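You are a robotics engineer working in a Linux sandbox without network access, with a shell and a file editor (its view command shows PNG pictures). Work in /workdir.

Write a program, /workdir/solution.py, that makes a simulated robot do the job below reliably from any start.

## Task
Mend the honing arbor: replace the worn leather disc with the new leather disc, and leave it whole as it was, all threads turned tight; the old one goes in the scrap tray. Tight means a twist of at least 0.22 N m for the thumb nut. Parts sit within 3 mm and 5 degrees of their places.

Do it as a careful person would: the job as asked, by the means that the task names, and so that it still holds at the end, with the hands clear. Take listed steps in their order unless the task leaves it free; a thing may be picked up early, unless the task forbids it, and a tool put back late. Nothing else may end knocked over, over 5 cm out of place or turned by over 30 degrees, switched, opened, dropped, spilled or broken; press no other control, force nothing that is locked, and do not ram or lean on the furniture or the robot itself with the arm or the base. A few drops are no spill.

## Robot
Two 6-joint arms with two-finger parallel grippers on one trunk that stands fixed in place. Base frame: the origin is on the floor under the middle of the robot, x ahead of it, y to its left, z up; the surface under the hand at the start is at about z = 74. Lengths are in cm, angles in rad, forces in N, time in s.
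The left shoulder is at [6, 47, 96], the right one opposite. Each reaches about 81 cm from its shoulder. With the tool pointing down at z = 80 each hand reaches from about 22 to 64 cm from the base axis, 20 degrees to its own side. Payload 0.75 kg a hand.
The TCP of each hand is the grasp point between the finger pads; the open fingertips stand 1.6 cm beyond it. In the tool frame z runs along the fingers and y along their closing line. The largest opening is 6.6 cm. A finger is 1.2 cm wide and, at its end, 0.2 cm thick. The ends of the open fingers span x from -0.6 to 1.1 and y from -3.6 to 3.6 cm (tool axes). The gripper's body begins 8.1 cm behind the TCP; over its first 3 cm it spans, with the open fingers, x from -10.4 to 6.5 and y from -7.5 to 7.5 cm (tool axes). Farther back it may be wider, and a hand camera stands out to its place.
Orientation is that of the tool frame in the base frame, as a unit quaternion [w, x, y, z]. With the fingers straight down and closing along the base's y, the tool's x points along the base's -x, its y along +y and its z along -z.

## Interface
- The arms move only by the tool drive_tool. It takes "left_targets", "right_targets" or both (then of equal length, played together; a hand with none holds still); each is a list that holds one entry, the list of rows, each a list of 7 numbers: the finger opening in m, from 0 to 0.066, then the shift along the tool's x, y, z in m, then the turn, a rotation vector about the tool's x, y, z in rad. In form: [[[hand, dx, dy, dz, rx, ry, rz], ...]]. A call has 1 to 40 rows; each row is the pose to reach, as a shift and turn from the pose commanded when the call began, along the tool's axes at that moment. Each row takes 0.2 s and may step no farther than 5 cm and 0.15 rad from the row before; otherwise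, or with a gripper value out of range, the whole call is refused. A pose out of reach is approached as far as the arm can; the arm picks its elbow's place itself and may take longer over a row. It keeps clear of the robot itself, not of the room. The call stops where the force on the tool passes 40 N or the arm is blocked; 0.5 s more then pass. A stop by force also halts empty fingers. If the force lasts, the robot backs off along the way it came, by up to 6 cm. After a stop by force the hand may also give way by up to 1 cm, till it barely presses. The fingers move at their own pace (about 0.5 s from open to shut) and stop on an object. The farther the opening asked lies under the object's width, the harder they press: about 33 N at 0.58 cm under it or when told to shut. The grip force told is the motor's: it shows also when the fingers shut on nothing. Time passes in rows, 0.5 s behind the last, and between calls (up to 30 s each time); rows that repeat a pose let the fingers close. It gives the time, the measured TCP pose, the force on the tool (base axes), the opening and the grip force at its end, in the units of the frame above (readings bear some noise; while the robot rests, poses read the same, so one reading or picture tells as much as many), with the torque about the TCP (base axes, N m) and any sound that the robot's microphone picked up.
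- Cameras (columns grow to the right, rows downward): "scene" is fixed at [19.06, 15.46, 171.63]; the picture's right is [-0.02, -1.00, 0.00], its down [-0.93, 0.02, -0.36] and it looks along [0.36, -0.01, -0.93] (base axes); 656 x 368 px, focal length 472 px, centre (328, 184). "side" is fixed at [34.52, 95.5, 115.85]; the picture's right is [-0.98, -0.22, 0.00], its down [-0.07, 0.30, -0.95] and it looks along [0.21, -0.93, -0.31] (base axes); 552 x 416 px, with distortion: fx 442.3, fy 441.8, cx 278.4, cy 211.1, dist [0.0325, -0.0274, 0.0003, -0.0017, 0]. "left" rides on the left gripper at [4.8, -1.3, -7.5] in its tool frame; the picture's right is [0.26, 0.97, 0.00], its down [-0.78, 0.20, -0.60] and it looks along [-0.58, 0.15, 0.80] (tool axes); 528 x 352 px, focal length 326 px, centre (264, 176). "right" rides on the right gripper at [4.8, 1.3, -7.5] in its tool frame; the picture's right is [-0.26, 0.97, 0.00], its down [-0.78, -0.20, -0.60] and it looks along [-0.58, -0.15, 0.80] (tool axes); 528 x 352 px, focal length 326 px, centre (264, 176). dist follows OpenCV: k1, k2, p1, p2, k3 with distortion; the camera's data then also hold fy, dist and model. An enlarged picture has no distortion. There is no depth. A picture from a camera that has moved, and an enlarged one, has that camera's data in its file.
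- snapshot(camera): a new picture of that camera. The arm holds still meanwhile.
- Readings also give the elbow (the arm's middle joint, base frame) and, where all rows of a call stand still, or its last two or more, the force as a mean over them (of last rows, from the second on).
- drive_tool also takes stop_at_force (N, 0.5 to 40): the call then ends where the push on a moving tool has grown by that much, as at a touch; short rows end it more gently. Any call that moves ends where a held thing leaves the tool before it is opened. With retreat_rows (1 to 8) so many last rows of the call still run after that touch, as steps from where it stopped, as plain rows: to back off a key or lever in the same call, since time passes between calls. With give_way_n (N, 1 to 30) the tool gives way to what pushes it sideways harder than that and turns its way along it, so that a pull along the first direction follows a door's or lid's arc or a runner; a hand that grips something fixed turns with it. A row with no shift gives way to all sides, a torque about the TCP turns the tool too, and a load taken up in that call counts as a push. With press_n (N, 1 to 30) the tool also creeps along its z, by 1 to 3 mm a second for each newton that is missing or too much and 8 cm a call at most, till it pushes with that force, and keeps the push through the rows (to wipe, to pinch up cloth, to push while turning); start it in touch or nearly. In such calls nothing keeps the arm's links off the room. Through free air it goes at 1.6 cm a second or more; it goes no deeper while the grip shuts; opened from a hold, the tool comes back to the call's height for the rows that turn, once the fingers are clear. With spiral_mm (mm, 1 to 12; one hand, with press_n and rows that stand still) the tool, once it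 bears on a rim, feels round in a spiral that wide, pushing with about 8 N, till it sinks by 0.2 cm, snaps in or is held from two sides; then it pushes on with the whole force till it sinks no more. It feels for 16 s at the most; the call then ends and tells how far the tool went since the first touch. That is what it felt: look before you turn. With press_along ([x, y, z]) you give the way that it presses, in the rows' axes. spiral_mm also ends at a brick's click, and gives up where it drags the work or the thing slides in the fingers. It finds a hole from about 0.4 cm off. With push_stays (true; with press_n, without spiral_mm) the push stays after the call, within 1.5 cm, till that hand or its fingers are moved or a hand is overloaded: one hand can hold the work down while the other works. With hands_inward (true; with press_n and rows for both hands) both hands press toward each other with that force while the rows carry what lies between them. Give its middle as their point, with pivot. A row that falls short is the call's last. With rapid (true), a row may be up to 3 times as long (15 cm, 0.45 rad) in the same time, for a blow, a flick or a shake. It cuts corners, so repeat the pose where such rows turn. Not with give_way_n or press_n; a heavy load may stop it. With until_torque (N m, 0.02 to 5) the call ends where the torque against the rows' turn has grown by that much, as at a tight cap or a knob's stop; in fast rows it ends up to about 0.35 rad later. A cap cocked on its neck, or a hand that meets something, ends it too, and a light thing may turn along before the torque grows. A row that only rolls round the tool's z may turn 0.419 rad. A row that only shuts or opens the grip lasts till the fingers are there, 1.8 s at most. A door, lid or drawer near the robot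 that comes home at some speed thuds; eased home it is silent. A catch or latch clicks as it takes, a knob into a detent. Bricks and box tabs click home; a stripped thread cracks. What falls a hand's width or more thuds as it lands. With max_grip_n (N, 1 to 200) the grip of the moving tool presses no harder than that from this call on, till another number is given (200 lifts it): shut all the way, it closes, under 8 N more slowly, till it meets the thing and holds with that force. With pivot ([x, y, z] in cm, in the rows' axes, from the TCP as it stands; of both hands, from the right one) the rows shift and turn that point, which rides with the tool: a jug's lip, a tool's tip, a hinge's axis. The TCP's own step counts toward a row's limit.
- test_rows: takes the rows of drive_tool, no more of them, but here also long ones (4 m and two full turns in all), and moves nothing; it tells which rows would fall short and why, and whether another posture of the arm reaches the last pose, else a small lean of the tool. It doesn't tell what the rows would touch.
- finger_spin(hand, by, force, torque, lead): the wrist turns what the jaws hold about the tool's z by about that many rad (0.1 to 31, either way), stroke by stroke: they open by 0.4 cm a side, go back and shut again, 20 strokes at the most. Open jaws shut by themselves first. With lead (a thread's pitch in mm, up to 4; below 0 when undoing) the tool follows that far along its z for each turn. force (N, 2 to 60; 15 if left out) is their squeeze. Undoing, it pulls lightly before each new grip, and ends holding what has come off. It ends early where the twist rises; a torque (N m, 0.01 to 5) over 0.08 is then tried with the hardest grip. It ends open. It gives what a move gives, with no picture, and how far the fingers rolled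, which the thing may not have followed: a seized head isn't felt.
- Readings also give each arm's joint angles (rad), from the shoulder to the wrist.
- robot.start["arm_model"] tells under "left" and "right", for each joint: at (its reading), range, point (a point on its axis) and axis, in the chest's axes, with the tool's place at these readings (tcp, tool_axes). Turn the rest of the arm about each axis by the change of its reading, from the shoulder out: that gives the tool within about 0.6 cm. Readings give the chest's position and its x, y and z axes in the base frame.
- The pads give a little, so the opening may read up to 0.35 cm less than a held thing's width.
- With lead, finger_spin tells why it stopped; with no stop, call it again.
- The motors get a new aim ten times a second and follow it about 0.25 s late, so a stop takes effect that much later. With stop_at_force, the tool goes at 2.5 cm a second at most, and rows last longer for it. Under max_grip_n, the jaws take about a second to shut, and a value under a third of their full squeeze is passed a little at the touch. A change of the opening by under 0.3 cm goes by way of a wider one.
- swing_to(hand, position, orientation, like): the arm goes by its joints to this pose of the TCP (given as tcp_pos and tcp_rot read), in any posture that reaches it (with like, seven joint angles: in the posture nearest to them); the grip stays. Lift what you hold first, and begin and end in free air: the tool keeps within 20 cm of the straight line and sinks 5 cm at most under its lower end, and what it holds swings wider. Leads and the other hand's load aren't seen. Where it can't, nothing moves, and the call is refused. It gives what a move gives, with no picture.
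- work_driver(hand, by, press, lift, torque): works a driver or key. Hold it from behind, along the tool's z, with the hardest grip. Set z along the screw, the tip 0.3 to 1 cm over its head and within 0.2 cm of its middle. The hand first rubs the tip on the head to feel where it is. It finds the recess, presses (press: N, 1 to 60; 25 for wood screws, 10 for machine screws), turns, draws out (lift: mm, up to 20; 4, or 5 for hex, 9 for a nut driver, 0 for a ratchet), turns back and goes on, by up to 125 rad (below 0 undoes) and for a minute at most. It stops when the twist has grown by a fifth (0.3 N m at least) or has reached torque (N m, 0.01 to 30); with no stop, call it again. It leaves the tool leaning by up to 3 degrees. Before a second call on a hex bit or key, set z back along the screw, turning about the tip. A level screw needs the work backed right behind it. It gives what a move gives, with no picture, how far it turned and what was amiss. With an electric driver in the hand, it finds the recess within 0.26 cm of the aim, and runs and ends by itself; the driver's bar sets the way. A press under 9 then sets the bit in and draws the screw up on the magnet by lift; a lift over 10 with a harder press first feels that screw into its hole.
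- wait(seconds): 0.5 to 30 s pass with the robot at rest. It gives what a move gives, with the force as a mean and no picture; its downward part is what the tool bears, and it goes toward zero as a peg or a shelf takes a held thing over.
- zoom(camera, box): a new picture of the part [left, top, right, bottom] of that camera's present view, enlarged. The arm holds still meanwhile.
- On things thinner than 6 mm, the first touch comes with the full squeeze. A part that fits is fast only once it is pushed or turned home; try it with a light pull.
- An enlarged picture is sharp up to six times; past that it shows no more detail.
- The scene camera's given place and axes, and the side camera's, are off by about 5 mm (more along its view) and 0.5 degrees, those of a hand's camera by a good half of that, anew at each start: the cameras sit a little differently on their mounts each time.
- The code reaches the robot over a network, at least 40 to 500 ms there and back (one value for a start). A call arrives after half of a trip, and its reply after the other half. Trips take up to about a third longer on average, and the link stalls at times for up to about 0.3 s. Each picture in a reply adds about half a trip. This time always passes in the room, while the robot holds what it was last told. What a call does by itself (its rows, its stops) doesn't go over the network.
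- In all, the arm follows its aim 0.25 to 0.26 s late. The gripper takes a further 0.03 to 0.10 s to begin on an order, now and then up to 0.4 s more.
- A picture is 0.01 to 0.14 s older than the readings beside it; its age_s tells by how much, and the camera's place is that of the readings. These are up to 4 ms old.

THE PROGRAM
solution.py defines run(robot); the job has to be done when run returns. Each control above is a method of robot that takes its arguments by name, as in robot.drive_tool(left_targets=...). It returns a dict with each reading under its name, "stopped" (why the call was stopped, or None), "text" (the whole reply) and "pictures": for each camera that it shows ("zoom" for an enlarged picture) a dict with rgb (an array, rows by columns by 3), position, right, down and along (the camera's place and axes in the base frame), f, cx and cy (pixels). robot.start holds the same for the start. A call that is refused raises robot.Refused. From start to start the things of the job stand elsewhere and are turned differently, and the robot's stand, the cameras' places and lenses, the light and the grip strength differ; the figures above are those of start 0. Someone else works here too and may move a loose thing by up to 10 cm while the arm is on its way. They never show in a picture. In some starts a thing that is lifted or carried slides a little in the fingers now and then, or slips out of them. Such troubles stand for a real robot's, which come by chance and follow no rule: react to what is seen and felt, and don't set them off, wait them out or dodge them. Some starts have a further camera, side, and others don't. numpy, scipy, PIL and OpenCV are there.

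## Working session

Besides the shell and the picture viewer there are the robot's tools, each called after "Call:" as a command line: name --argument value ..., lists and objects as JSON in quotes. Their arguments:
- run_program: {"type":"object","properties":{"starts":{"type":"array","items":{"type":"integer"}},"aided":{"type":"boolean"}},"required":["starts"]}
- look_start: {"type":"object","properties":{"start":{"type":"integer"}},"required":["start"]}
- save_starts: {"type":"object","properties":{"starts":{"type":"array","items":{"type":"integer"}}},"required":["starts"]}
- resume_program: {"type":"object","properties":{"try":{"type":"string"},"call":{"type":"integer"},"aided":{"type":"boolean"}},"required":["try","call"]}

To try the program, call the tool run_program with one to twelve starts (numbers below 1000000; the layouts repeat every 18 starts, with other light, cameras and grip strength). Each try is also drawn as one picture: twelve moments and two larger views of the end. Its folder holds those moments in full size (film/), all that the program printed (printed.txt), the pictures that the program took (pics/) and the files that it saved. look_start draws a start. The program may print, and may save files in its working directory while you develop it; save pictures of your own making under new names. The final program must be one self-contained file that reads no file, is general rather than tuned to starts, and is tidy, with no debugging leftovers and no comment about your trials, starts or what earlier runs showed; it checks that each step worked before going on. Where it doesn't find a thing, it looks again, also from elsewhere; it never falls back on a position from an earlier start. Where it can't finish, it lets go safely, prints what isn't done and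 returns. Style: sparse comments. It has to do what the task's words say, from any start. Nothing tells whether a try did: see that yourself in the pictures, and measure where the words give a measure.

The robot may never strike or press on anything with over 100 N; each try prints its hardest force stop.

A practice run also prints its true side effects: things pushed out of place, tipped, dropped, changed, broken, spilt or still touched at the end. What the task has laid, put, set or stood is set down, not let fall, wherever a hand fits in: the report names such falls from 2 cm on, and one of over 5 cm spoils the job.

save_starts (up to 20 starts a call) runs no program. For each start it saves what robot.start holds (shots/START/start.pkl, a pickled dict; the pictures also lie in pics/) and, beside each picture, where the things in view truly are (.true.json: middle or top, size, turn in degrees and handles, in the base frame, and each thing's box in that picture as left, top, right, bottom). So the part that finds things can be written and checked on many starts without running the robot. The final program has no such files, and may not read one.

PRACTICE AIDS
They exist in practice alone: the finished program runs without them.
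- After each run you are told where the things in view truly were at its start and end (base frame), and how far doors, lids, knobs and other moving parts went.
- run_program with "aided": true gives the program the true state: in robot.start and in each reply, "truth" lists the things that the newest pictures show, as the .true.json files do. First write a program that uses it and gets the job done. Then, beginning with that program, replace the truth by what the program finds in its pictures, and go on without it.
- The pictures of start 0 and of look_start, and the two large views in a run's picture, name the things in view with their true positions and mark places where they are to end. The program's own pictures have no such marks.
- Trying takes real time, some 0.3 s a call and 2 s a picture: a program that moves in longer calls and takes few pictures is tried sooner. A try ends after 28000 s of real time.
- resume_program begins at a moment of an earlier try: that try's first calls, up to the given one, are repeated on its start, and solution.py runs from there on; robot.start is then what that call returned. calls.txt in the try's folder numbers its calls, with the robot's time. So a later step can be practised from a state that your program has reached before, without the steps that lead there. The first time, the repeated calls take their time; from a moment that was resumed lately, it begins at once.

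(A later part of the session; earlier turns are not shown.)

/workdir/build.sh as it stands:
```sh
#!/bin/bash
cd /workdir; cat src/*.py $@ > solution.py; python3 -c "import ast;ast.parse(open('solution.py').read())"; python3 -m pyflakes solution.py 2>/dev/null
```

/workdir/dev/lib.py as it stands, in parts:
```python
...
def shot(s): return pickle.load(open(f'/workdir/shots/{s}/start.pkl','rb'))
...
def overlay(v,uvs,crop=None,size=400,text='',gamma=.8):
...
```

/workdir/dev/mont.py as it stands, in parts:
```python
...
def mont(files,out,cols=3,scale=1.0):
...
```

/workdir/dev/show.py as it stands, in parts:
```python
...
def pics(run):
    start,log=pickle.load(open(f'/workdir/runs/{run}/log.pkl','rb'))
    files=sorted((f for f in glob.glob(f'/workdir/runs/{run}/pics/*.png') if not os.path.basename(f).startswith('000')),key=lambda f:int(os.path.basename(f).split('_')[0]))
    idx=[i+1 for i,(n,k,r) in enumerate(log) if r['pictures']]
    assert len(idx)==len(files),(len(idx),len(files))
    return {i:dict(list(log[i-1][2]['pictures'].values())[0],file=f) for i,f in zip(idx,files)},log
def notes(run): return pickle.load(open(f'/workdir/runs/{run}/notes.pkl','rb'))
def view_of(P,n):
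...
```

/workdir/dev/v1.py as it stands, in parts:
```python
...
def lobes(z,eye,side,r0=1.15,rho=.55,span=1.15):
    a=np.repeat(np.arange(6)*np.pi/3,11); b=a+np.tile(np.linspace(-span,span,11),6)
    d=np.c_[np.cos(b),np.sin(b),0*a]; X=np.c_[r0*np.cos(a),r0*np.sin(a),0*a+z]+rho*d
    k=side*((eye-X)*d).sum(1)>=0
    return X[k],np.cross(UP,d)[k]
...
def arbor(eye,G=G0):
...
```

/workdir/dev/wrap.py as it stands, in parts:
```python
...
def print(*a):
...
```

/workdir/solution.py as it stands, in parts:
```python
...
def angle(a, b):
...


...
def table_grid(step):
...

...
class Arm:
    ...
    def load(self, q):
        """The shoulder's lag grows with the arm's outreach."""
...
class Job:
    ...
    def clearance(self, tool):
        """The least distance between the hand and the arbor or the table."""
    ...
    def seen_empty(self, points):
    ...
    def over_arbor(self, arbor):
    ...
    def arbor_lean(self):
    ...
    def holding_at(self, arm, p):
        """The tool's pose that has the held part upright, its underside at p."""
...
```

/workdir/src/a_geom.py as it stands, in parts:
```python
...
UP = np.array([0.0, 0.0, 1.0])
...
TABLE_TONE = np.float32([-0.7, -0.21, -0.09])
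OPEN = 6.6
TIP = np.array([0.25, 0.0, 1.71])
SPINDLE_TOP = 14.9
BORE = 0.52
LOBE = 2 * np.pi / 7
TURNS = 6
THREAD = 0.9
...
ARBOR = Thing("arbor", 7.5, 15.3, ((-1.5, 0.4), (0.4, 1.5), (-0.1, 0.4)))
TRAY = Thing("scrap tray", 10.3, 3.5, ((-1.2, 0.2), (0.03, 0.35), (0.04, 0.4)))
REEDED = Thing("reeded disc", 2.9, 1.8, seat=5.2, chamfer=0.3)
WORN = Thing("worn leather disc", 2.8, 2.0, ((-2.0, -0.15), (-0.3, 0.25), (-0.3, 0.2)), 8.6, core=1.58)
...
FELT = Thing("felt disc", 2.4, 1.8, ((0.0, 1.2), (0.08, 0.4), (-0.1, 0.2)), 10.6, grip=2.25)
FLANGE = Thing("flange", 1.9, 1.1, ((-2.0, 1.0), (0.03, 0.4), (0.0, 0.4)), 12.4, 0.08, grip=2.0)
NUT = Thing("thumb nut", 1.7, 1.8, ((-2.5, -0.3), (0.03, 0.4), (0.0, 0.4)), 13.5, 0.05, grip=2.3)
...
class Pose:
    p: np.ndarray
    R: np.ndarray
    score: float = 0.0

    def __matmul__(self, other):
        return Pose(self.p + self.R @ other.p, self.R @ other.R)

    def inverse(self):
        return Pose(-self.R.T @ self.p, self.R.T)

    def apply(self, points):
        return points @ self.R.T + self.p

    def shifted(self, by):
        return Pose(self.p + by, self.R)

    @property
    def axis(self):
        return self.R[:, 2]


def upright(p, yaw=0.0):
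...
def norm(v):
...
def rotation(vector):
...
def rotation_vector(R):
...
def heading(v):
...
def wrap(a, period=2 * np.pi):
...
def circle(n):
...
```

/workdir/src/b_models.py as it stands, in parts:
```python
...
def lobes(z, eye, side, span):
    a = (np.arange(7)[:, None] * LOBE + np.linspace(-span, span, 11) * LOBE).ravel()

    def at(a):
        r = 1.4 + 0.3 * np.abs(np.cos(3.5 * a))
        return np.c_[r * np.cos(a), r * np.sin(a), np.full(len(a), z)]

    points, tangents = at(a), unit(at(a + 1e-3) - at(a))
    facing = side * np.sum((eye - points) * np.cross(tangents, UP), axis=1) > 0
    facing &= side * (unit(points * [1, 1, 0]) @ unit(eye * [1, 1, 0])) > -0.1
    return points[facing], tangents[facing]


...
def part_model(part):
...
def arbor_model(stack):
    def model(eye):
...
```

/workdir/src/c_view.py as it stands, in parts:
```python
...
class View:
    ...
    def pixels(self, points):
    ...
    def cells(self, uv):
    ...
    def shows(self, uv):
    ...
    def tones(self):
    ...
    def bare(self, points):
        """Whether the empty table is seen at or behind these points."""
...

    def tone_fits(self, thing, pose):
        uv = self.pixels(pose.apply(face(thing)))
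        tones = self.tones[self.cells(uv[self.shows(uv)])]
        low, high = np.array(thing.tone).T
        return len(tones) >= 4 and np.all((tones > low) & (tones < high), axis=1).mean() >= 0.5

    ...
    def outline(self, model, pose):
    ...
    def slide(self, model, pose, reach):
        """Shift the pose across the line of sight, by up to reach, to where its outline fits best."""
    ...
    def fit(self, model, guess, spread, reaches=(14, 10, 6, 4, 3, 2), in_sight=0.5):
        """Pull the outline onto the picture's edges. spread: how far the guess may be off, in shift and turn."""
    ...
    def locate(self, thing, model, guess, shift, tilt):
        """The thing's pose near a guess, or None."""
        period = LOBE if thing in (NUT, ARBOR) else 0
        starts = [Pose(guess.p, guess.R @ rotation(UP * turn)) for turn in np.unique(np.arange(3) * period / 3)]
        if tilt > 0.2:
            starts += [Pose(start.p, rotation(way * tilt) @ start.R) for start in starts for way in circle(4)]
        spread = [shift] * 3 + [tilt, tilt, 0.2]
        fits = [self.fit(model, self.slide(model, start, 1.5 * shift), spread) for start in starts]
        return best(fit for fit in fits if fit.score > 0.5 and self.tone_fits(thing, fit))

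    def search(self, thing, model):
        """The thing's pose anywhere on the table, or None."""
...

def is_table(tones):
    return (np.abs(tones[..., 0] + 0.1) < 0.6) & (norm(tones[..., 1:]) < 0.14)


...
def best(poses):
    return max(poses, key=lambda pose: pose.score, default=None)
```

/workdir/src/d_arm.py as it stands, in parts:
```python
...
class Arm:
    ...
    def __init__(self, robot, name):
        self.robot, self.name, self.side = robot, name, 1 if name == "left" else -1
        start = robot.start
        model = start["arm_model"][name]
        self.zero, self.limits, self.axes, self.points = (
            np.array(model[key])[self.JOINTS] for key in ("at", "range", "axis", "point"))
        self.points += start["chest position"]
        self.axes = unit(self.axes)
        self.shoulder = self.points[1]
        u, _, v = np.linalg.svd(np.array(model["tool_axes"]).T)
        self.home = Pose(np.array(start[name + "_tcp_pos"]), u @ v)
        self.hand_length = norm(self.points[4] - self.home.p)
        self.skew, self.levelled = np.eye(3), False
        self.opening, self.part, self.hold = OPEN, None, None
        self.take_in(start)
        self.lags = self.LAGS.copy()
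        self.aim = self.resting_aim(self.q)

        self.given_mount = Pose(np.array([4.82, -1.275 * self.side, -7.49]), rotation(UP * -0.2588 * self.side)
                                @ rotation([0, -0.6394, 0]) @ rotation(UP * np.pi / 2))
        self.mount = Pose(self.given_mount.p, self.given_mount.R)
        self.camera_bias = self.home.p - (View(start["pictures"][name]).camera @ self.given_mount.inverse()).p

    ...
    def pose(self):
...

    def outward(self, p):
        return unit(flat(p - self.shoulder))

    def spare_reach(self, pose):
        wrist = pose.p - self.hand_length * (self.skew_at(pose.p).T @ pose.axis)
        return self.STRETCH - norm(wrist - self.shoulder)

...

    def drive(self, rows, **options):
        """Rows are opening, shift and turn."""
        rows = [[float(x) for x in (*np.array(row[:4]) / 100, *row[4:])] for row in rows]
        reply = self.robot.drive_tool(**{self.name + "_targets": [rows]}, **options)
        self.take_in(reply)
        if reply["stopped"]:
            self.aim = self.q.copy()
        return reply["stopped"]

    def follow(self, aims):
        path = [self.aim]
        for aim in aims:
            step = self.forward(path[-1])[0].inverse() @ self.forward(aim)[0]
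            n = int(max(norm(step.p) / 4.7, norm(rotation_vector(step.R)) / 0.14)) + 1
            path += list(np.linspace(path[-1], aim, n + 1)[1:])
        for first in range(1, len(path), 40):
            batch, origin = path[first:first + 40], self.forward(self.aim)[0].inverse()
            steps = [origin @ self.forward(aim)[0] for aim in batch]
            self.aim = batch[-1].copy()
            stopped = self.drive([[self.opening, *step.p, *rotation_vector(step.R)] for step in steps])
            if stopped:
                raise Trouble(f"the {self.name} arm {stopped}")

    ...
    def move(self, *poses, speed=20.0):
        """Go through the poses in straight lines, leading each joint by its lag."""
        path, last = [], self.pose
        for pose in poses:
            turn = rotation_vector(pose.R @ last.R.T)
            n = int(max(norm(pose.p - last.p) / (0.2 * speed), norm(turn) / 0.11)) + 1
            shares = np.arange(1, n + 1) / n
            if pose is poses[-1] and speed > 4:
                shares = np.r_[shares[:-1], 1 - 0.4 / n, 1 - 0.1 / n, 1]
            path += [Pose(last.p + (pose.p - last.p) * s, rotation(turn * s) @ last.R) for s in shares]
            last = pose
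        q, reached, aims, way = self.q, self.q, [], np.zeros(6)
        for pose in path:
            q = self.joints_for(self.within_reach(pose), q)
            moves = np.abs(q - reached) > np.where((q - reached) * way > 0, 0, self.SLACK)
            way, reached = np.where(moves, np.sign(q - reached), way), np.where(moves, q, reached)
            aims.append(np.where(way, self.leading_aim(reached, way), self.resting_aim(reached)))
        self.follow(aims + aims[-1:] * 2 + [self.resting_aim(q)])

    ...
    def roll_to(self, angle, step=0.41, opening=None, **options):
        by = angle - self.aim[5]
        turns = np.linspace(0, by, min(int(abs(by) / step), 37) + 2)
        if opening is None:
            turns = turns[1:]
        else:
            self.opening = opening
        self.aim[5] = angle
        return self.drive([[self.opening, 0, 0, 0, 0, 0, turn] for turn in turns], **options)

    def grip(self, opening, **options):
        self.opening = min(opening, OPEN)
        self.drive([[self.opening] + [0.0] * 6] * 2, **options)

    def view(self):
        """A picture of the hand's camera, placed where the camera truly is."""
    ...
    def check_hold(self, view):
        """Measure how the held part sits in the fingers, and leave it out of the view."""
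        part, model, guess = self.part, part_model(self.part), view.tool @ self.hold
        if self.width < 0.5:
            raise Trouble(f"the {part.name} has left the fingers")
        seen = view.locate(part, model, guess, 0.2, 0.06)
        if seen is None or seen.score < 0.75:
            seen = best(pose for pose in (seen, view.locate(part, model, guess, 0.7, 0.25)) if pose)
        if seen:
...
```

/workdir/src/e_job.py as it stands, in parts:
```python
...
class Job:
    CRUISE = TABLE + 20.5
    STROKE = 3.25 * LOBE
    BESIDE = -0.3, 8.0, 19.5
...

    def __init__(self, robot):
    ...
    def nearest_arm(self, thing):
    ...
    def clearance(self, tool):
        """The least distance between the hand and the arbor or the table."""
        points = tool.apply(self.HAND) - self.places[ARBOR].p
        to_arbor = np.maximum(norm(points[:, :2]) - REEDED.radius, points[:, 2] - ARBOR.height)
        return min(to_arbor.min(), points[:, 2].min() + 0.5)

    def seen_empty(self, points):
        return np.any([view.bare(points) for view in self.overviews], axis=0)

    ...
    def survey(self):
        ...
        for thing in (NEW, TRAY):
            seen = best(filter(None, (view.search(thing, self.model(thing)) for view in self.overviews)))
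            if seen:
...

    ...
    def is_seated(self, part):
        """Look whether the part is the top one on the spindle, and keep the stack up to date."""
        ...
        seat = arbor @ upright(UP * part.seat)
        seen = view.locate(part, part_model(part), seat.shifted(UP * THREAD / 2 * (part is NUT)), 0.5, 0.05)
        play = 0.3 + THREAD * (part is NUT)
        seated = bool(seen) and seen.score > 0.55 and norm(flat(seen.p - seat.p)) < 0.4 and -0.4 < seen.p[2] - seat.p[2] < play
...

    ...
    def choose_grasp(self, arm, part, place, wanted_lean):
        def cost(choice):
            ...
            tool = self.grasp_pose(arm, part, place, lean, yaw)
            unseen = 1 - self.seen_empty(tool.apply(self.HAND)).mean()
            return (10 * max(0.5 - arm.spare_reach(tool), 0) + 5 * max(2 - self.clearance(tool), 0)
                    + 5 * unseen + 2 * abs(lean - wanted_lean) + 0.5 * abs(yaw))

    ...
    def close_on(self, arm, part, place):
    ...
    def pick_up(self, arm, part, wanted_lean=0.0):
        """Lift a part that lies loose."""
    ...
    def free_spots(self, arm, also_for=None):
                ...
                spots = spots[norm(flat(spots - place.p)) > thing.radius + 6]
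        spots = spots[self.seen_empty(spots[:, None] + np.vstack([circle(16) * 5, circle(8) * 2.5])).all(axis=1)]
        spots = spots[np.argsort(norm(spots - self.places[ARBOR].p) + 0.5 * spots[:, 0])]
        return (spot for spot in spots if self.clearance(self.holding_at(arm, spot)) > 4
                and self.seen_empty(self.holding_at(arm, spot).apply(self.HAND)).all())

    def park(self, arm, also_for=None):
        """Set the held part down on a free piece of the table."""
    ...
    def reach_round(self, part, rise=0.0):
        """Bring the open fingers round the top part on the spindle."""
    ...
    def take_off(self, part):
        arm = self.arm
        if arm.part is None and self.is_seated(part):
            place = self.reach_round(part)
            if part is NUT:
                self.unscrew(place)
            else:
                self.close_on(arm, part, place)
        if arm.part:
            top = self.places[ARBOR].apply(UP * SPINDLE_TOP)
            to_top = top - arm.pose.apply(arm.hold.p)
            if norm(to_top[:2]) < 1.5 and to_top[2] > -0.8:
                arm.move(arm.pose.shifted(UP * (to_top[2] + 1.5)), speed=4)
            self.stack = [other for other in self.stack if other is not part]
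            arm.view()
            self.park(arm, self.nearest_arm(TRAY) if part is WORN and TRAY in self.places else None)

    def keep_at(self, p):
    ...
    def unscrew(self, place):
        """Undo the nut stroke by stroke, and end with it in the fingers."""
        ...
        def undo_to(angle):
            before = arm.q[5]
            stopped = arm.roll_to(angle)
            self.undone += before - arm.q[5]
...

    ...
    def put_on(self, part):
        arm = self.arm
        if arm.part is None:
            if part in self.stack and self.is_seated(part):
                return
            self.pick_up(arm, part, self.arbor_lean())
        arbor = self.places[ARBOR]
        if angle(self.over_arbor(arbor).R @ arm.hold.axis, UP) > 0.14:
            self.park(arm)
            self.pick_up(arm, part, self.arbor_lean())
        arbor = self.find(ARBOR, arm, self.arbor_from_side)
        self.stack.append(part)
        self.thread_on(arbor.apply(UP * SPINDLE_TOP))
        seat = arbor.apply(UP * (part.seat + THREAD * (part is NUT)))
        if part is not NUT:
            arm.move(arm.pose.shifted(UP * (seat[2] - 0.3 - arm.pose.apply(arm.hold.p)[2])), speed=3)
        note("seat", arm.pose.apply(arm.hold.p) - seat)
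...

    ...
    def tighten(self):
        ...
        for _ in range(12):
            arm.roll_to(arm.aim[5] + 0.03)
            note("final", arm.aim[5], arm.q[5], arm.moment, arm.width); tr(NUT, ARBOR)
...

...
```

View /workdir/dev/m.png

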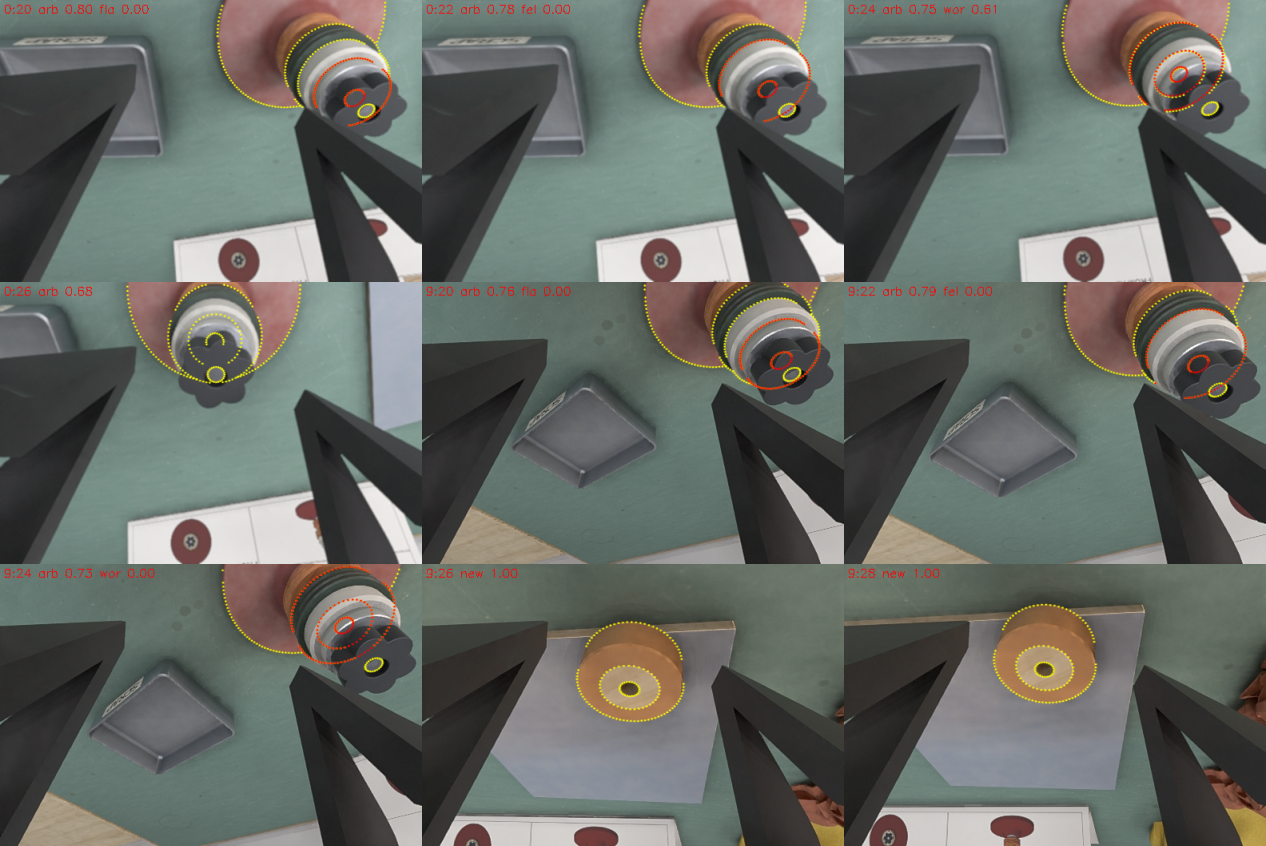

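```bash
cd /workdir/dev; cat > t13.py <<'E'
from show import *
ims=[]
for run,i in (('010_start1',18),('010_start1',20),('010_start0',18),('010_start0',26),('010_start9',18),('010_start9',9)):
    P,log=pics(run); n=[n for n in notes(run) if n['n']==i and n['thing']=='arbor'][0]; v=view_of(P,n)
    A=v.fit(arbor_model([WORN,FELT,FLANGE,NUT]),Pose(n['p'],n['R']),[1,1,1,.02,.02,.3])
    ims.append(overlay(v,[v.outline(part_model(NUT),A@upright(UP*13.5))[1]],1.5,500,gamma=.55))
mont(ims,'/workdir/dev/m.png',3)
P,log=pics('010_start1')
for i in (43,44,47,48,50,51,54): r=log[i][2]; print(i+1,r['time'],r['left_gripper_width'],r['left_gripper_force'],r['left_joint angles'],r['left_tcp_pos'],[ (t['centre'],t['yaw'],t['tilt']) for t in r['truth'] if t['name']=='thumb nut'])
E
python3 t13.py; grep -n -i "refus" ../runs/010_start1/calls.txt | cut -c1-300
```

```text
44 101.7 3.18 30.7 [0.752, 0.644, 0.0, 1.168, -0.049, 1.377, -2.859] [43.87, 12.9, 89.35] [([43.4, 12.3, 89.1], -27.0, 0)]
45 105.5 3.15 30.9 [0.752, 0.642, 0.0, 1.168, -0.051, 1.375, 2.964] [43.92, 12.87, 89.43] [([43.4, 12.2, 89.3], -53.0, 0)]
48 113.1 3.05 31.2 [0.75, 0.648, 0.0, 1.168, -0.049, 1.377, -2.861] [43.9, 12.93, 89.14] [([43.4, 12.3, 89.3], -52.0, 1)]
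49 116.8 3.05 31.3 [0.752, 0.648, 0.0, 1.166, -0.047, 1.379, 2.964] [43.86, 12.93, 89.16] [([43.4, 12.3, 89.3], -79.0, 0)]
51 125.1 3.08 31.0 [0.752, 0.646, 0.0, 1.171, -0.051, 1.375, -2.859] [43.8, 12.95, 89.13] [([43.4, 12.3, 89.3], -81.0, 1)]
52 128.9 3.08 31.3 [0.75, 0.646, 0.0, 1.169, -0.047, 1.377, 2.964] [43.86, 12.95, 89.26] [([43.4, 12.2, 89.4], -107.0, 2)]
55 136.0 3.59 30.8 [0.75, 0.648, 0.0, 1.173, -0.047, 1.37, -2.859] [43.88, 12.93, 89.03] [([43.4, 12.2, 89.3], -107.0, 0)]
```

View /workdir/dev/m.png

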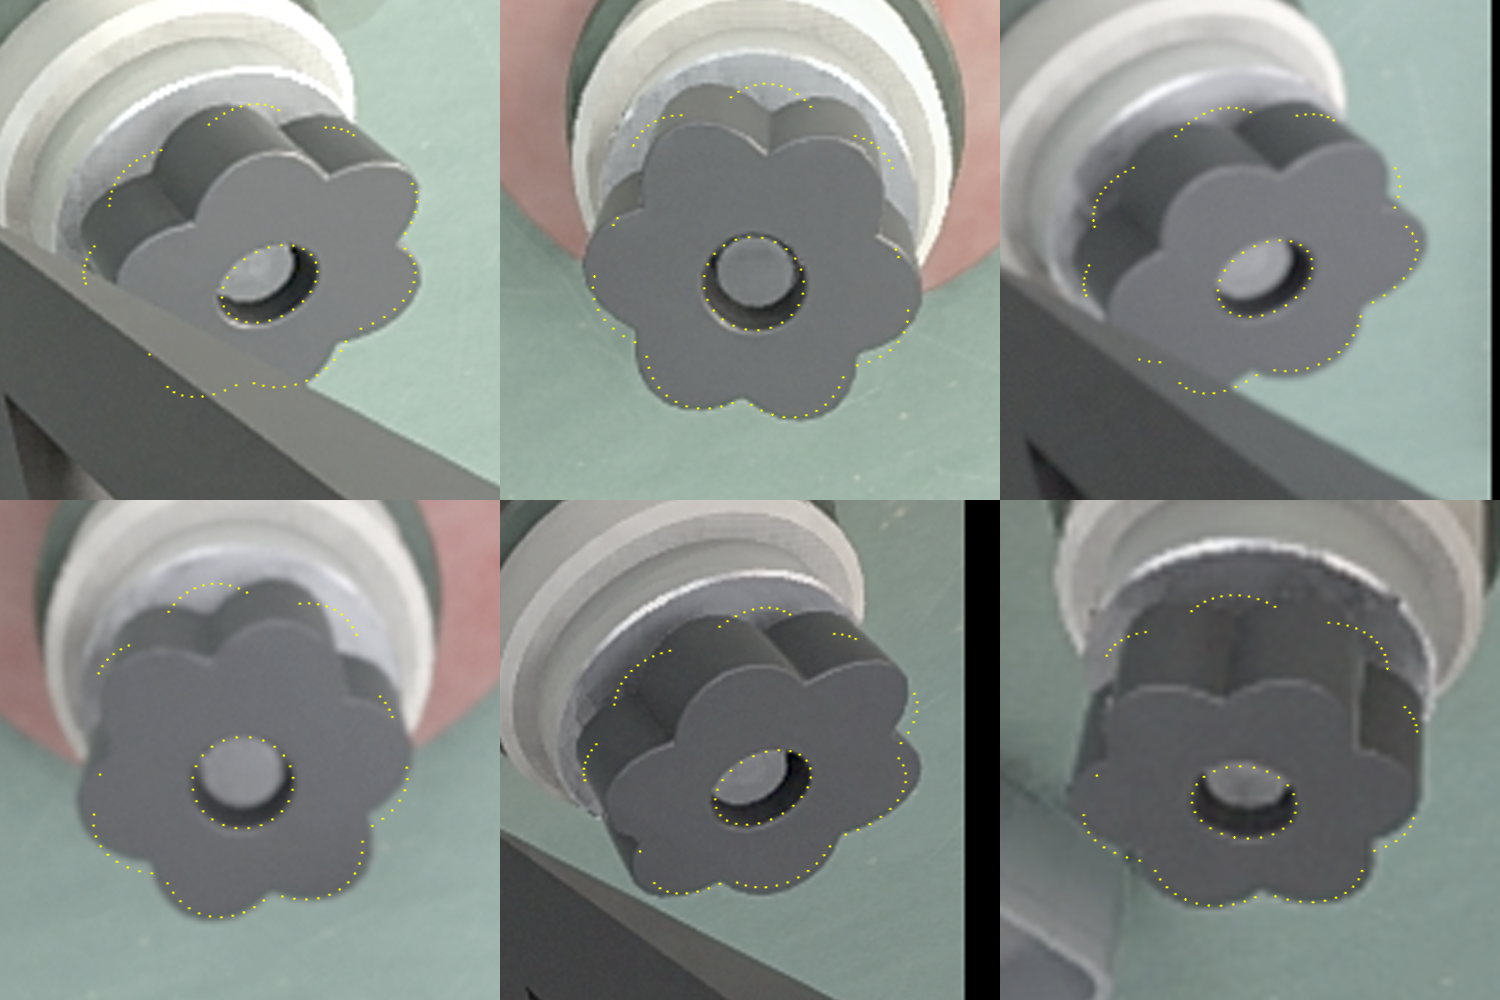

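```bash
cd /workdir/dev; cat > t13.py <<'E'
from show import *
ims=[]
for run,i in (('010_start1',18),('010_start1',20),('010_start0',18),('010_start0',26),('010_start9',18),('010_start9',9)):
    P,log=pics(run); n=[n for n in notes(run) if n['n']==i and n['thing']=='arbor'][0]; v=view_of(P,n)
    A=v.fit(arbor_model([WORN,FELT,FLANGE,NUT]),Pose(n['p'],n['R']),[1,1,1,.02,.02,.3])
    g=np.mgrid[-2.2:2.2:.01,-2.2:2.2:.01].transpose(1,2,0); X=np.dstack([g,np.full(g.shape[:2],15.3)])
    uv=v.pixels(A.apply(X)).astype(np.float32); im=(255*np.clip(cv2.remap(v.rgb,uv[...,0],uv[...,1],cv2.INTER_CUBIC),0,1)[...,::-1]**.55).astype(np.uint8).copy()
    for r in (52,140,170): cv2.circle(im,(220,220),r,(0,255,255),1)
    ims.append(im)
mont(ims,'/workdir/dev/m.png',3)
E
python3 t13.py; python3 -c "
from lib import *
print(shot(0)['arm_model']['left']['axis'],shot(0)['arm_model']['left']['range'],shot(0)['arm_model']['right']['axis'])"
```

```text
[[0.0, 0.0, -1.0], [0.4986, 0.8668, 0.0], [0.0, 0.0, 0.0], [0.4986, 0.8668, 0.0], [-0.8395, 0.4829, -0.249], [0.4983, 0.867, 0.0014], [0.0072, -0.0058, 1.0]] [[-3.05433, 3.05433], [-1.81514, 1.22173], [0.0, 0.0], [0.03491, 3.10669], [-3.05433, 3.05433], [-1.8326, 2.19911], [-3.05433, 3.05433]] [[0.0, 0.0, 1.0], [-0.8991, 0.4378, 0.0], [0.0, 0.0, 0.0], [-0.8991, 0.4378, 0.0], [0.4115, 0.8451, 0.3413], [-0.8992, 0.4376, 0.0006], [-0.0069, -0.0129, -0.9999]]
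```

View /workdir/dev/m.png

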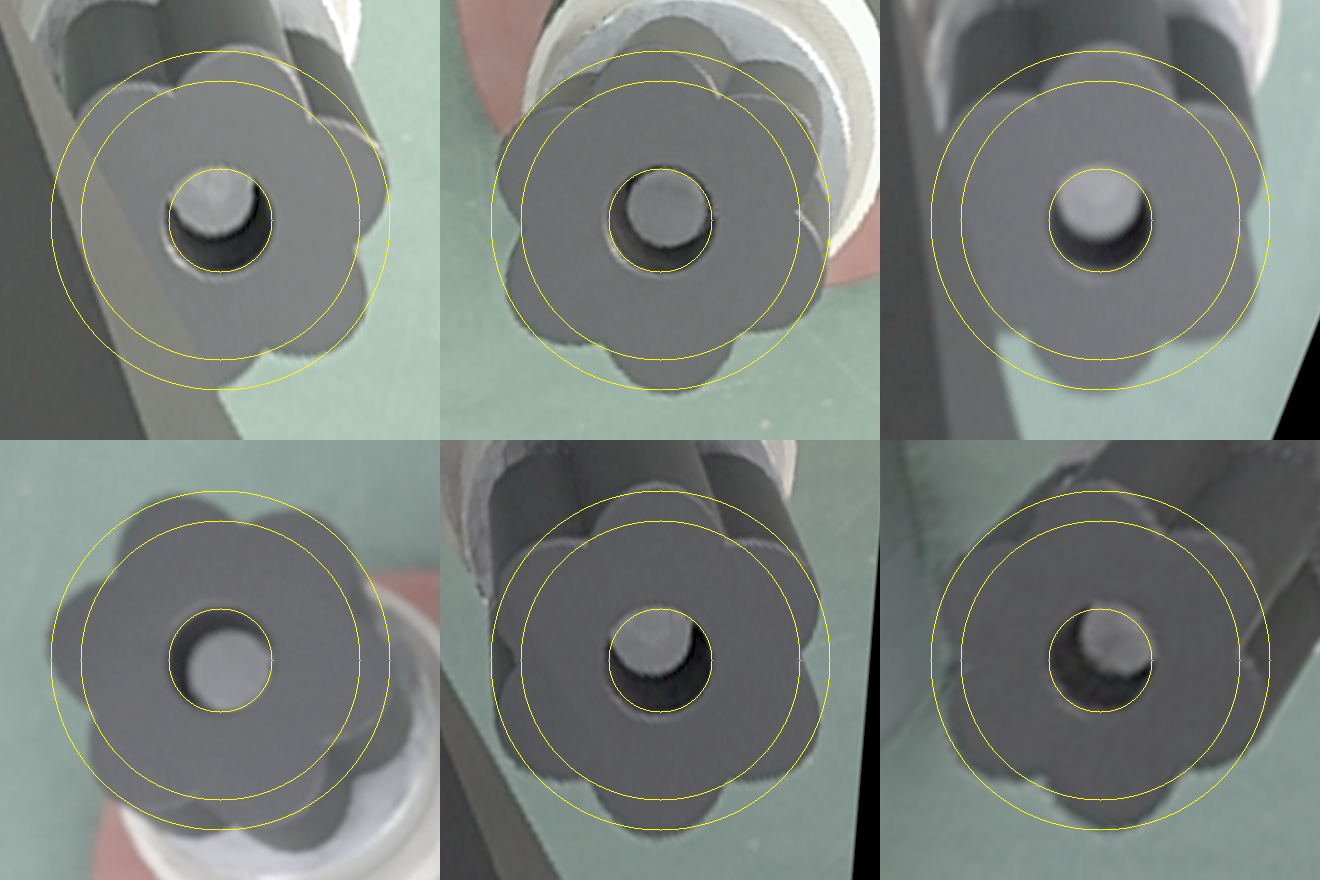

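```bash
cd /workdir; cat > dev/replay.py <<'E'
from show import *
class End(BaseException): pass
class Replay:
    class Refused(Exception): pass
    def __init__(s,run,upto=9999):
        s.P,s.log=pics(run); s.start=pickle.load(open(f'/workdir/runs/{run}/log.pkl','rb'))[0]; s.i=0; s.upto=min(upto,len(s.log))
    def __getattr__(s,name):
        def call(**k):
            if s.i>=s.upto or s.log[s.i][0]!=name: raise End(s.i,name)
            r=dict(s.log[s.i][2]); s.i+=1
            r['pictures']={c:dict(p,rgb=cv2.imread(s.P[s.i]['file'])[...,::-1]) for c,p in r['pictures'].items()}
            return r
        return call
def replay(run,upto=9999):
    ns={}; src=open(f'/workdir/runs/{run}/solution.py').read(); exec(compile(src,'solution','exec'),ns)
    ns['_L']=ns['_Log'](Replay(run,upto)); ns['_print']=lambda *a:None
    try: ns['_run'](ns['_L'])
    except End as e: print('replay ended',e)
    return ns['_L'].job,ns
E
cat > dev/t14.py <<'E'
from replay import *
job,ns=replay('010_start9',33)
g=table_grid(1.0); m=job.seen_empty(g).reshape(60,-1)
for r in m[::2]: print(''.join('.#'[int(not x)] for x in r[40:]))
arm=job.arm
for s in ([32,20,74],[35,22,74],[38,25,74]):
    t=job.holding_at(arm,np.array(s,float)); print(job.clearance(t),job.seen_empty(t.apply(job.HAND))*1, job.seen_empty(s+circle(16)*5)*1)
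print(np.degrees(angle(job.over_arbor(job.places[ns['ARBOR']]).R@arm.hold.axis,UP)),job.arbor_lean(),arm.hold)
E
cd dev; python3 t14.py
```

```text
replay ended (33, 'drive_tool')
##........................#####..................................###################################
##................................................................##################################
...................................................................#################################
....................................................................################################
.....................................................................###############################
......................................................................##############################
.................................................................................###################
...........................................................................................#########
............................................................................................########
.............................................................................................#######
.............................................................................................#######
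................................#########...............................................#####.######
..............................#############.......................................##################
.............................###############.........###################......######################
............................################.........###################......######################
...................#........###############..........###################......######################
...........#...###..#.......##############...........###################.....#######################
...##..############.#..........########..............###################.....#######################
..#################..................................###################.....#######################
..#################..................................###################......######################
..###############.....................................##################.......#####################
......................................................##################........####################
.....................................................###################........####################
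.....................................................###################........####################
..............................................................................######################
...............................................................................#####################
...............................................................................#####################
..................................................................###..........#####################
......................................................###############...........####################
.........................................############################...........####################
1.9769953755018435 [1 1 1 1 1 1 0 1 1 1 1 1 1 1 0 0 1 1 1 1 1 1 1 1 0 1 1 1 1] [1 1 1 1 1 1 1 1 1 1 1 1 1 1 1 1]
1.9769953755018435 [1 1 1 1 1 0 0 1 1 1 1 1 1 1 0 0 1 1 1 1 1 1 1 1 1 1 1 1 1] [1 1 1 1 1 1 1 1 1 1 1 1 1 1 1 1]
1.9769953755018435 [1 1 1 1 1 0 0 1 1 1 1 1 1 1 1 1 1 1 1 1 1 0 1 1 1 1 1 1 1] [1 1 1 1 1 1 1 1 1 1 1 1 1 1 1 1]
8.559208850596145 0.056223404365078514 Pose(p=array([0.15, 0.02, 2.22]), R=array([[-0.95,  0.24, -0.2 ],
       [ 0.25,  0.97, -0.02],
       [ 0.19, -0.07, -0.98]]), score=np.float32(0.97637796))
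```

```bash
cd /workdir && python3 - <<'E'
def sub(f,*pairs):
    s=open(f).read()
    for a,b in zip(pairs[::2],pairs[1::2]):
        assert a in s,(f,a); s=s.replace(a,b)
    open(f,'w').write(s)
open('dev/sub.py','w').write('''def sub(f,*pairs):
    f='/workdir/'+f; s=open(f).read()
    for a,b in zip(pairs[::2],pairs[1::2]):
        assert a in s,(f,a); s=s.replace(a,b)
    open(f,'w').write(s)
def redef(f,name,text):
    import re
    f='/workdir/'+f; s=open(f).read()
    m=re.search(r'^( *)def %s\\('%name,s,re.M); ind=len(m.group(1))
    e=re.compile(r'\\n\\n+(?= {0,%d}\\S)|\\n*\\Z'%ind).search(s,m.end())
    open(f,'w').write(s[:m.start()]+text.strip('\\n')+s[e.start():] if text else s[:m.start()]+s[e.end():])
''')
sub('src/a_geom.py','LOBE = 2 * np.pi / 7','LOBE = np.pi / 3')
sub('src/b_models.py','np.arange(7)','np.arange(6)','np.cos(3.5 * a)','np.cos(3 * a)')
sub('src/c_view.py','''    def tone_fits(''','''    def looks_flat(self, points):
        """Whether the table or a blue-grey board is seen behind these points, so that nothing stands there."""
        uv = self.pixels(points)
        return self.bare(points) | self.shows(uv) & within(self.tones[self.cells(uv)], BOARD_TONE)

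    def tone_fits(''','''        low, high = np.array(thing.tone).T
        return len(tones) >= 4 and np.all((tones > low) & (tones < high), axis=1).mean() >= 0.5''','''        return len(tones) >= 4 and within(tones, thing.tone).mean() >= 0.5''',
'''def is_table(''','''def within(tones, bounds):
    low, high = np.array(bounds).T
    return np.all((tones > low) & (tones < high), axis=-1)


def is_table(''',
'''        spread = [shift] * 3 + [tilt, tilt, 0.2]
        fits = [self.fit(model, self.slide(model, start, 1.5 * shift), spread) for start in starts]''','''        spread = [*np.ones(3) * shift, tilt, tilt, 0.2]
        fits = [self.fit(model, self.slide(model, start, 1.5 * spread[0]), spread) for start in starts]''')
sub('src/a_geom.py','OPEN = 6.6','BOARD_TONE = (-0.6, 0.25), (0.03, 0.25), (0.14, 0.35)\nOPEN = 6.6')
sub('src/d_arm.py','''    def drive(self, rows, **options):
        """Rows are opening, shift and turn."""''','''    def drive(self, rows, aim, **options):
        """Rows are opening, shift and turn; aim is where they end, in joint angles."""''','''        if reply["stopped"]:
            self.aim = self.q.copy()
''','''        self.aim = self.q if reply["stopped"] else aim
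''','''            self.aim = batch[-1].copy()
''','','''for step in steps])
            if stopped''','''for step in steps], batch[-1])
            if stopped''','[0.0] * 6] * 2, **options)','[0.0] * 6] * 2, self.aim, **options)',
'''        self.skew, self.levelled = np.eye(3), False''','''        self.roll_sense = np.sign(self.axes[5] @ self.home.axis)
        self.skew, self.levelled = np.eye(3), False''',
'''        by = angle - self.aim[5]
''','''        by = angle - self.roll_sense * self.aim[5]
''','''        self.aim[5] = angle
        return self.drive([[self.opening, 0, 0, 0, 0, 0, turn] for turn in turns], **options)''','''        rows = [[self.opening, 0, 0, 0, 0, 0, turn] for turn in turns]
        return self.drive(rows, np.r_[self.aim[:5], self.roll_sense * angle], **options)''',
'''    def outward(''','''    @property
    def roll(self):
        return self.roll_sense * self.q[5]

    def outward(''',
'''            turn = rotation_vector(pose.R @ last.R.T)
            n = int(max(norm(pose.p - last.p) / (0.2 * speed), norm(turn) / 0.11)) + 1''','''            spin = UP * (self.yaw(pose) - self.yaw(last))
            turn = rotation_vector(rotation(-spin) @ pose.R @ last.R.T)
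            n = int(max(norm(pose.p - last.p) / (0.2 * speed), norm(turn + spin) / 0.11)) + 1''','''rotation(turn * s) @ last.R) for''','''rotation(spin * s) @ rotation(turn * s) @ last.R) for''',
'''    def spare_reach(''','''    def yaw(self, pose):
        """The hand's heading, counted so that no turn between two of them passes the wrist's end stop."""
        bearing = heading(pose.p - self.shoulder)
        return bearing + wrap(heading(np.cross(pose.R[:, 1], UP)) - bearing)

    def spare_reach(''')
sub('src/e_job.py','''        """The least distance between the hand and the arbor or the table."""''','''        """The least distance between the hand and the arbor."""''','''        to_arbor = np.maximum(norm(points[:, :2]) - REEDED.radius, points[:, 2] - ARBOR.height)
        return min(to_arbor.min(), points[:, 2].min() + 0.5)

    def seen_empty(self, points):
        return np.any([view.bare(points) for view in self.overviews], axis=0)''','''        return np.maximum(norm(points[:, :2]) - REEDED.radius, points[:, 2] - ARBOR.height).min()

    def doubt(self, tool):
        """The share of the hand that is not in space seen to be empty."""
        points = tool.apply(self.HAND)
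        return 1 - np.any([view.looks_flat(points) for view in self.overviews], axis=0).mean()''',
'''            unseen = 1 - self.seen_empty(tool.apply(self.HAND)).mean()
''','','''+ 5 * unseen + 2 * abs(lean - wanted_lean) +''','''+ 5 * self.doubt(tool) + 1.6 * abs(lean - wanted_lean) ** 0.5 +''',
'''        spots = spots[self.seen_empty(spots[:, None] + np.vstack([circle(16) * 5, circle(8) * 2.5])).all(axis=1)]''','''        patches = spots[:, None] + np.vstack([circle(16) * 6, circle(8) * 3])
        spots = spots[np.any([view.bare(patches) for view in self.overviews], axis=0).all(axis=1)]''',
'''self.seen_empty(self.holding_at(arm, spot).apply(self.HAND)).all())''','''self.doubt(self.holding_at(arm, spot)) < 0.15)''',
'arm.q[5]','arm.roll','arm.roll_to(arm.aim[5] + 0.03)','arm.roll_to(arm.roll_sense * arm.aim[5] + 0.03)','STROKE = 3.25 * LOBE','STROKE = 2.9',
'''        if arm.part is None and self.is_seated(part):
            place = self.reach_round(part)
            if part is NUT:
                self.unscrew(place)
            else:
                self.close_on(arm, part, place)
        if arm.part:
            top = self.places[ARBOR].apply(UP * SPINDLE_TOP)
            to_top = top - arm.pose.apply(arm.hold.p)
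            if norm(to_top[:2]) < 1.5 and to_top[2] > -0.8:
                arm.move(arm.pose.shifted(UP * (to_top[2] + 1.5)), speed=4)
            self.stack = [other for other in self.stack if other is not part]
            arm.view()
            self.park(arm, self.nearest_arm(TRAY) if part is WORN and TRAY in self.places else None)
''','''        if arm.part is None:
            if not self.is_seated(part):
                self.pick_up(arm, part)
            elif part is NUT:
                self.unscrew(self.reach_round(part))
            else:
                self.close_on(arm, part, self.reach_round(part))
        to_top = self.places[ARBOR].apply(UP * SPINDLE_TOP) - arm.pose.apply(arm.hold.p)
        if norm(to_top[:2]) < 1.5 and to_top[2] > -0.8:
            arm.move(arm.pose.shifted(UP * (to_top[2] + 1.5)), speed=4)
        self.stack = [other for other in self.stack if other is not part]
        arm.view()
        self.park(arm, self.nearest_arm(TRAY) if part is WORN and TRAY in self.places else None)
''','''        seen = view.locate(part, part_model(part), seat.shifted(UP * THREAD / 2 * (part is NUT)), 0.5, 0.05)
''','''        rises = np.array([0, 0.5, 1]) * THREAD if part is NUT else [0]
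        seen = best(view.locate(part, part_model(part), seat.shifted(UP * rise), [0.02, 0.02, 0.3], 0.02) for rise in rises)
''','best(filter(None, (view.search(thing, self.model(thing)) for view in self.overviews)))','best(view.search(thing, self.model(thing)) for view in self.overviews)')
sub('src/c_view.py','max(poses, key','max(filter(None, poses), key')
sub('src/d_arm.py','best(pose for pose in (seen, view.locate(part, model, guess, 0.7, 0.25)) if pose)','best([seen, view.locate(part, model, guess, 0.7, 0.25)])')
E
./build.sh dev/wrap.py
```

```text
(no output)
```

Call:
run_program --starts '[1,0]' --aided true

```text
start 1: the program ran to its end; ended at 699 s after 380 calls; force stops 0; side effects: none; picture: runs/011_start1/film.png
truly, at the start (base frame, cm): arbor foot middle [43.4, 12.3, 81.5], turned -61.0 degrees; reeded disc middle [43.4, 12.3, 80.1], turned -61.0 degrees; brass spacer middle [43.4, 12.3, 81.8], turned -61.0 degrees; leather disc middle [54.0, 40.4, 75.9], turned -35.0 degrees; felt disc middle [43.4, 12.3, 85.5], turned -61.0 degrees; flange middle [43.4, 12.3, 86.9], turned -61.0 degrees; thumb nut middle [43.4, 12.3, 88.4], turned -61.0 degrees; worn leather disc middle [43.4, 12.3, 83.6], turned -61.0 degrees; scrap tray top [49.9, -13.3, 74.4], turned -95.0 degrees; scrap tray middle [49.9, -13.3, 75.7], turned -95.0 degrees
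truly, at the end (base frame, cm): arbor foot middle [43.4, 12.3, 81.5], turned -61.0 degrees; reeded disc middle [43.4, 12.3, 80.1], turned -61.0 degrees; brass spacer middle [43.4, 12.3, 81.8], turned -61.0 degrees; leather disc middle [43.4, 12.3, 83.6], turned -83.0 degrees; felt disc middle [25.0, 19.7, 74.9], turned -70.0 degrees; flange middle [31.4, 4.2, 74.5], turned -76.0 degrees; thumb nut middle [28.7, 11.2, 74.9], turned 75.0 degrees; worn leather disc middle [23.7, 1.3, 75.0], turned -86.0 degrees; scrap tray top [49.9, -13.3, 74.4], turned -95.0 degrees; disc board middle [53.3, 38.4, 74.4], turned -87.0 degrees; orange t-shirt middle [49.1, 62.7, 78.3], its own corners (two of the hem, then the upper outer ends) [[50.0, 53.3, 74.4], [47.4, 63.7, 74.2], [61.9, 54.7, 75.1], [42.5, 56.2, 74.1]], the middle of its top edge [52.4, 73.7, 74.4], 12% lying open; scrap tray middle [49.9, -13.3, 75.7], turned -95.0 degrees
[278] Trouble: the arbor is not to be found
[310] Trouble: the arbor is not to be found
[340] Trouble: the arbor is not to be found
[372] Trouble: the arbor is not to be found
[372] Not done: put on the felt disc; put on the flange; put on the thumb nut; tighten the thumb nut; lay the worn d
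real 1048 cpu 22 sim 699.0

start 0: the program ran to its end; ended at 430 s after 232 calls; force stops 0; side effects: none; picture: runs/011_start0/film.png
truly, at the start (base frame, cm): arbor foot middle [48.2, 21.4, 81.5], turned -91.0 degrees; reeded disc middle [48.2, 21.4, 80.1], turned -91.0 degrees; brass spacer middle [48.2, 21.4, 81.8], turned -91.0 degrees; leather disc middle [44.0, 42.8, 75.6], turned 67.0 degrees; felt disc middle [48.2, 21.4, 85.5], turned -91.0 degrees; flange middle [48.2, 21.4, 86.9], turned -91.0 degrees; thumb nut middle [48.2, 21.4, 88.4], turned -91.0 degrees; worn leather disc middle [48.2, 21.4, 83.6], turned -91.0 degrees; scrap tray top [49.1, -1.3, 74.4], turned -104.0 degrees; scrap tray middle [49.1, -1.3, 75.7], turned -104.0 degrees
truly, at the end (base frame, cm): arbor foot middle [48.3, 21.4, 81.5], turned -91.0 degrees; reeded disc middle [48.3, 21.4, 80.1], turned -91.0 degrees; brass spacer middle [48.3, 21.4, 81.8], turned -91.0 degrees; leather disc middle [48.2, 21.4, 83.6], turned 42.0 degrees; felt disc middle [30.6, 42.1, 74.9], turned -72.0 degrees; flange middle [36.4, 12.2, 74.5], turned -108.0 degrees; thumb nut middle [33.6, 19.6, 74.9], turned 50.0 degrees; worn leather disc middle [28.7, 4.8, 75.0], turned -122.0 degrees; scrap tray top [49.1, -1.3, 74.4], turned -104.0 degrees; disc board middle [56.1, 45.5, 74.4], turned -83.0 degrees; orange t-shirt middle [54.1, 67.7, 78.3], its own corners (two of the hem, then the upper outer ends) [[55.0, 58.3, 74.4], [52.4, 68.7, 74.2], [66.9, 59.7, 75.1], [47.5, 61.2, 74.1]], the middle of its top edge [57.4, 78.7, 74.4], 12% lying open
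[158] Trouble: the arbor is not to be found
[188] Trouble: the arbor is not to be found
[220] Trouble: the arbor is not to be found
[229] Trouble: the left arm stopped in row 10 (left hand): the held thing left the tool; the commanded pose is now t
[229] Not done: put on the felt disc; put on the flange; put on the thumb nut; tighten the thumb nut; lay the worn d
real 706 cpu 19 sim 429.6
```

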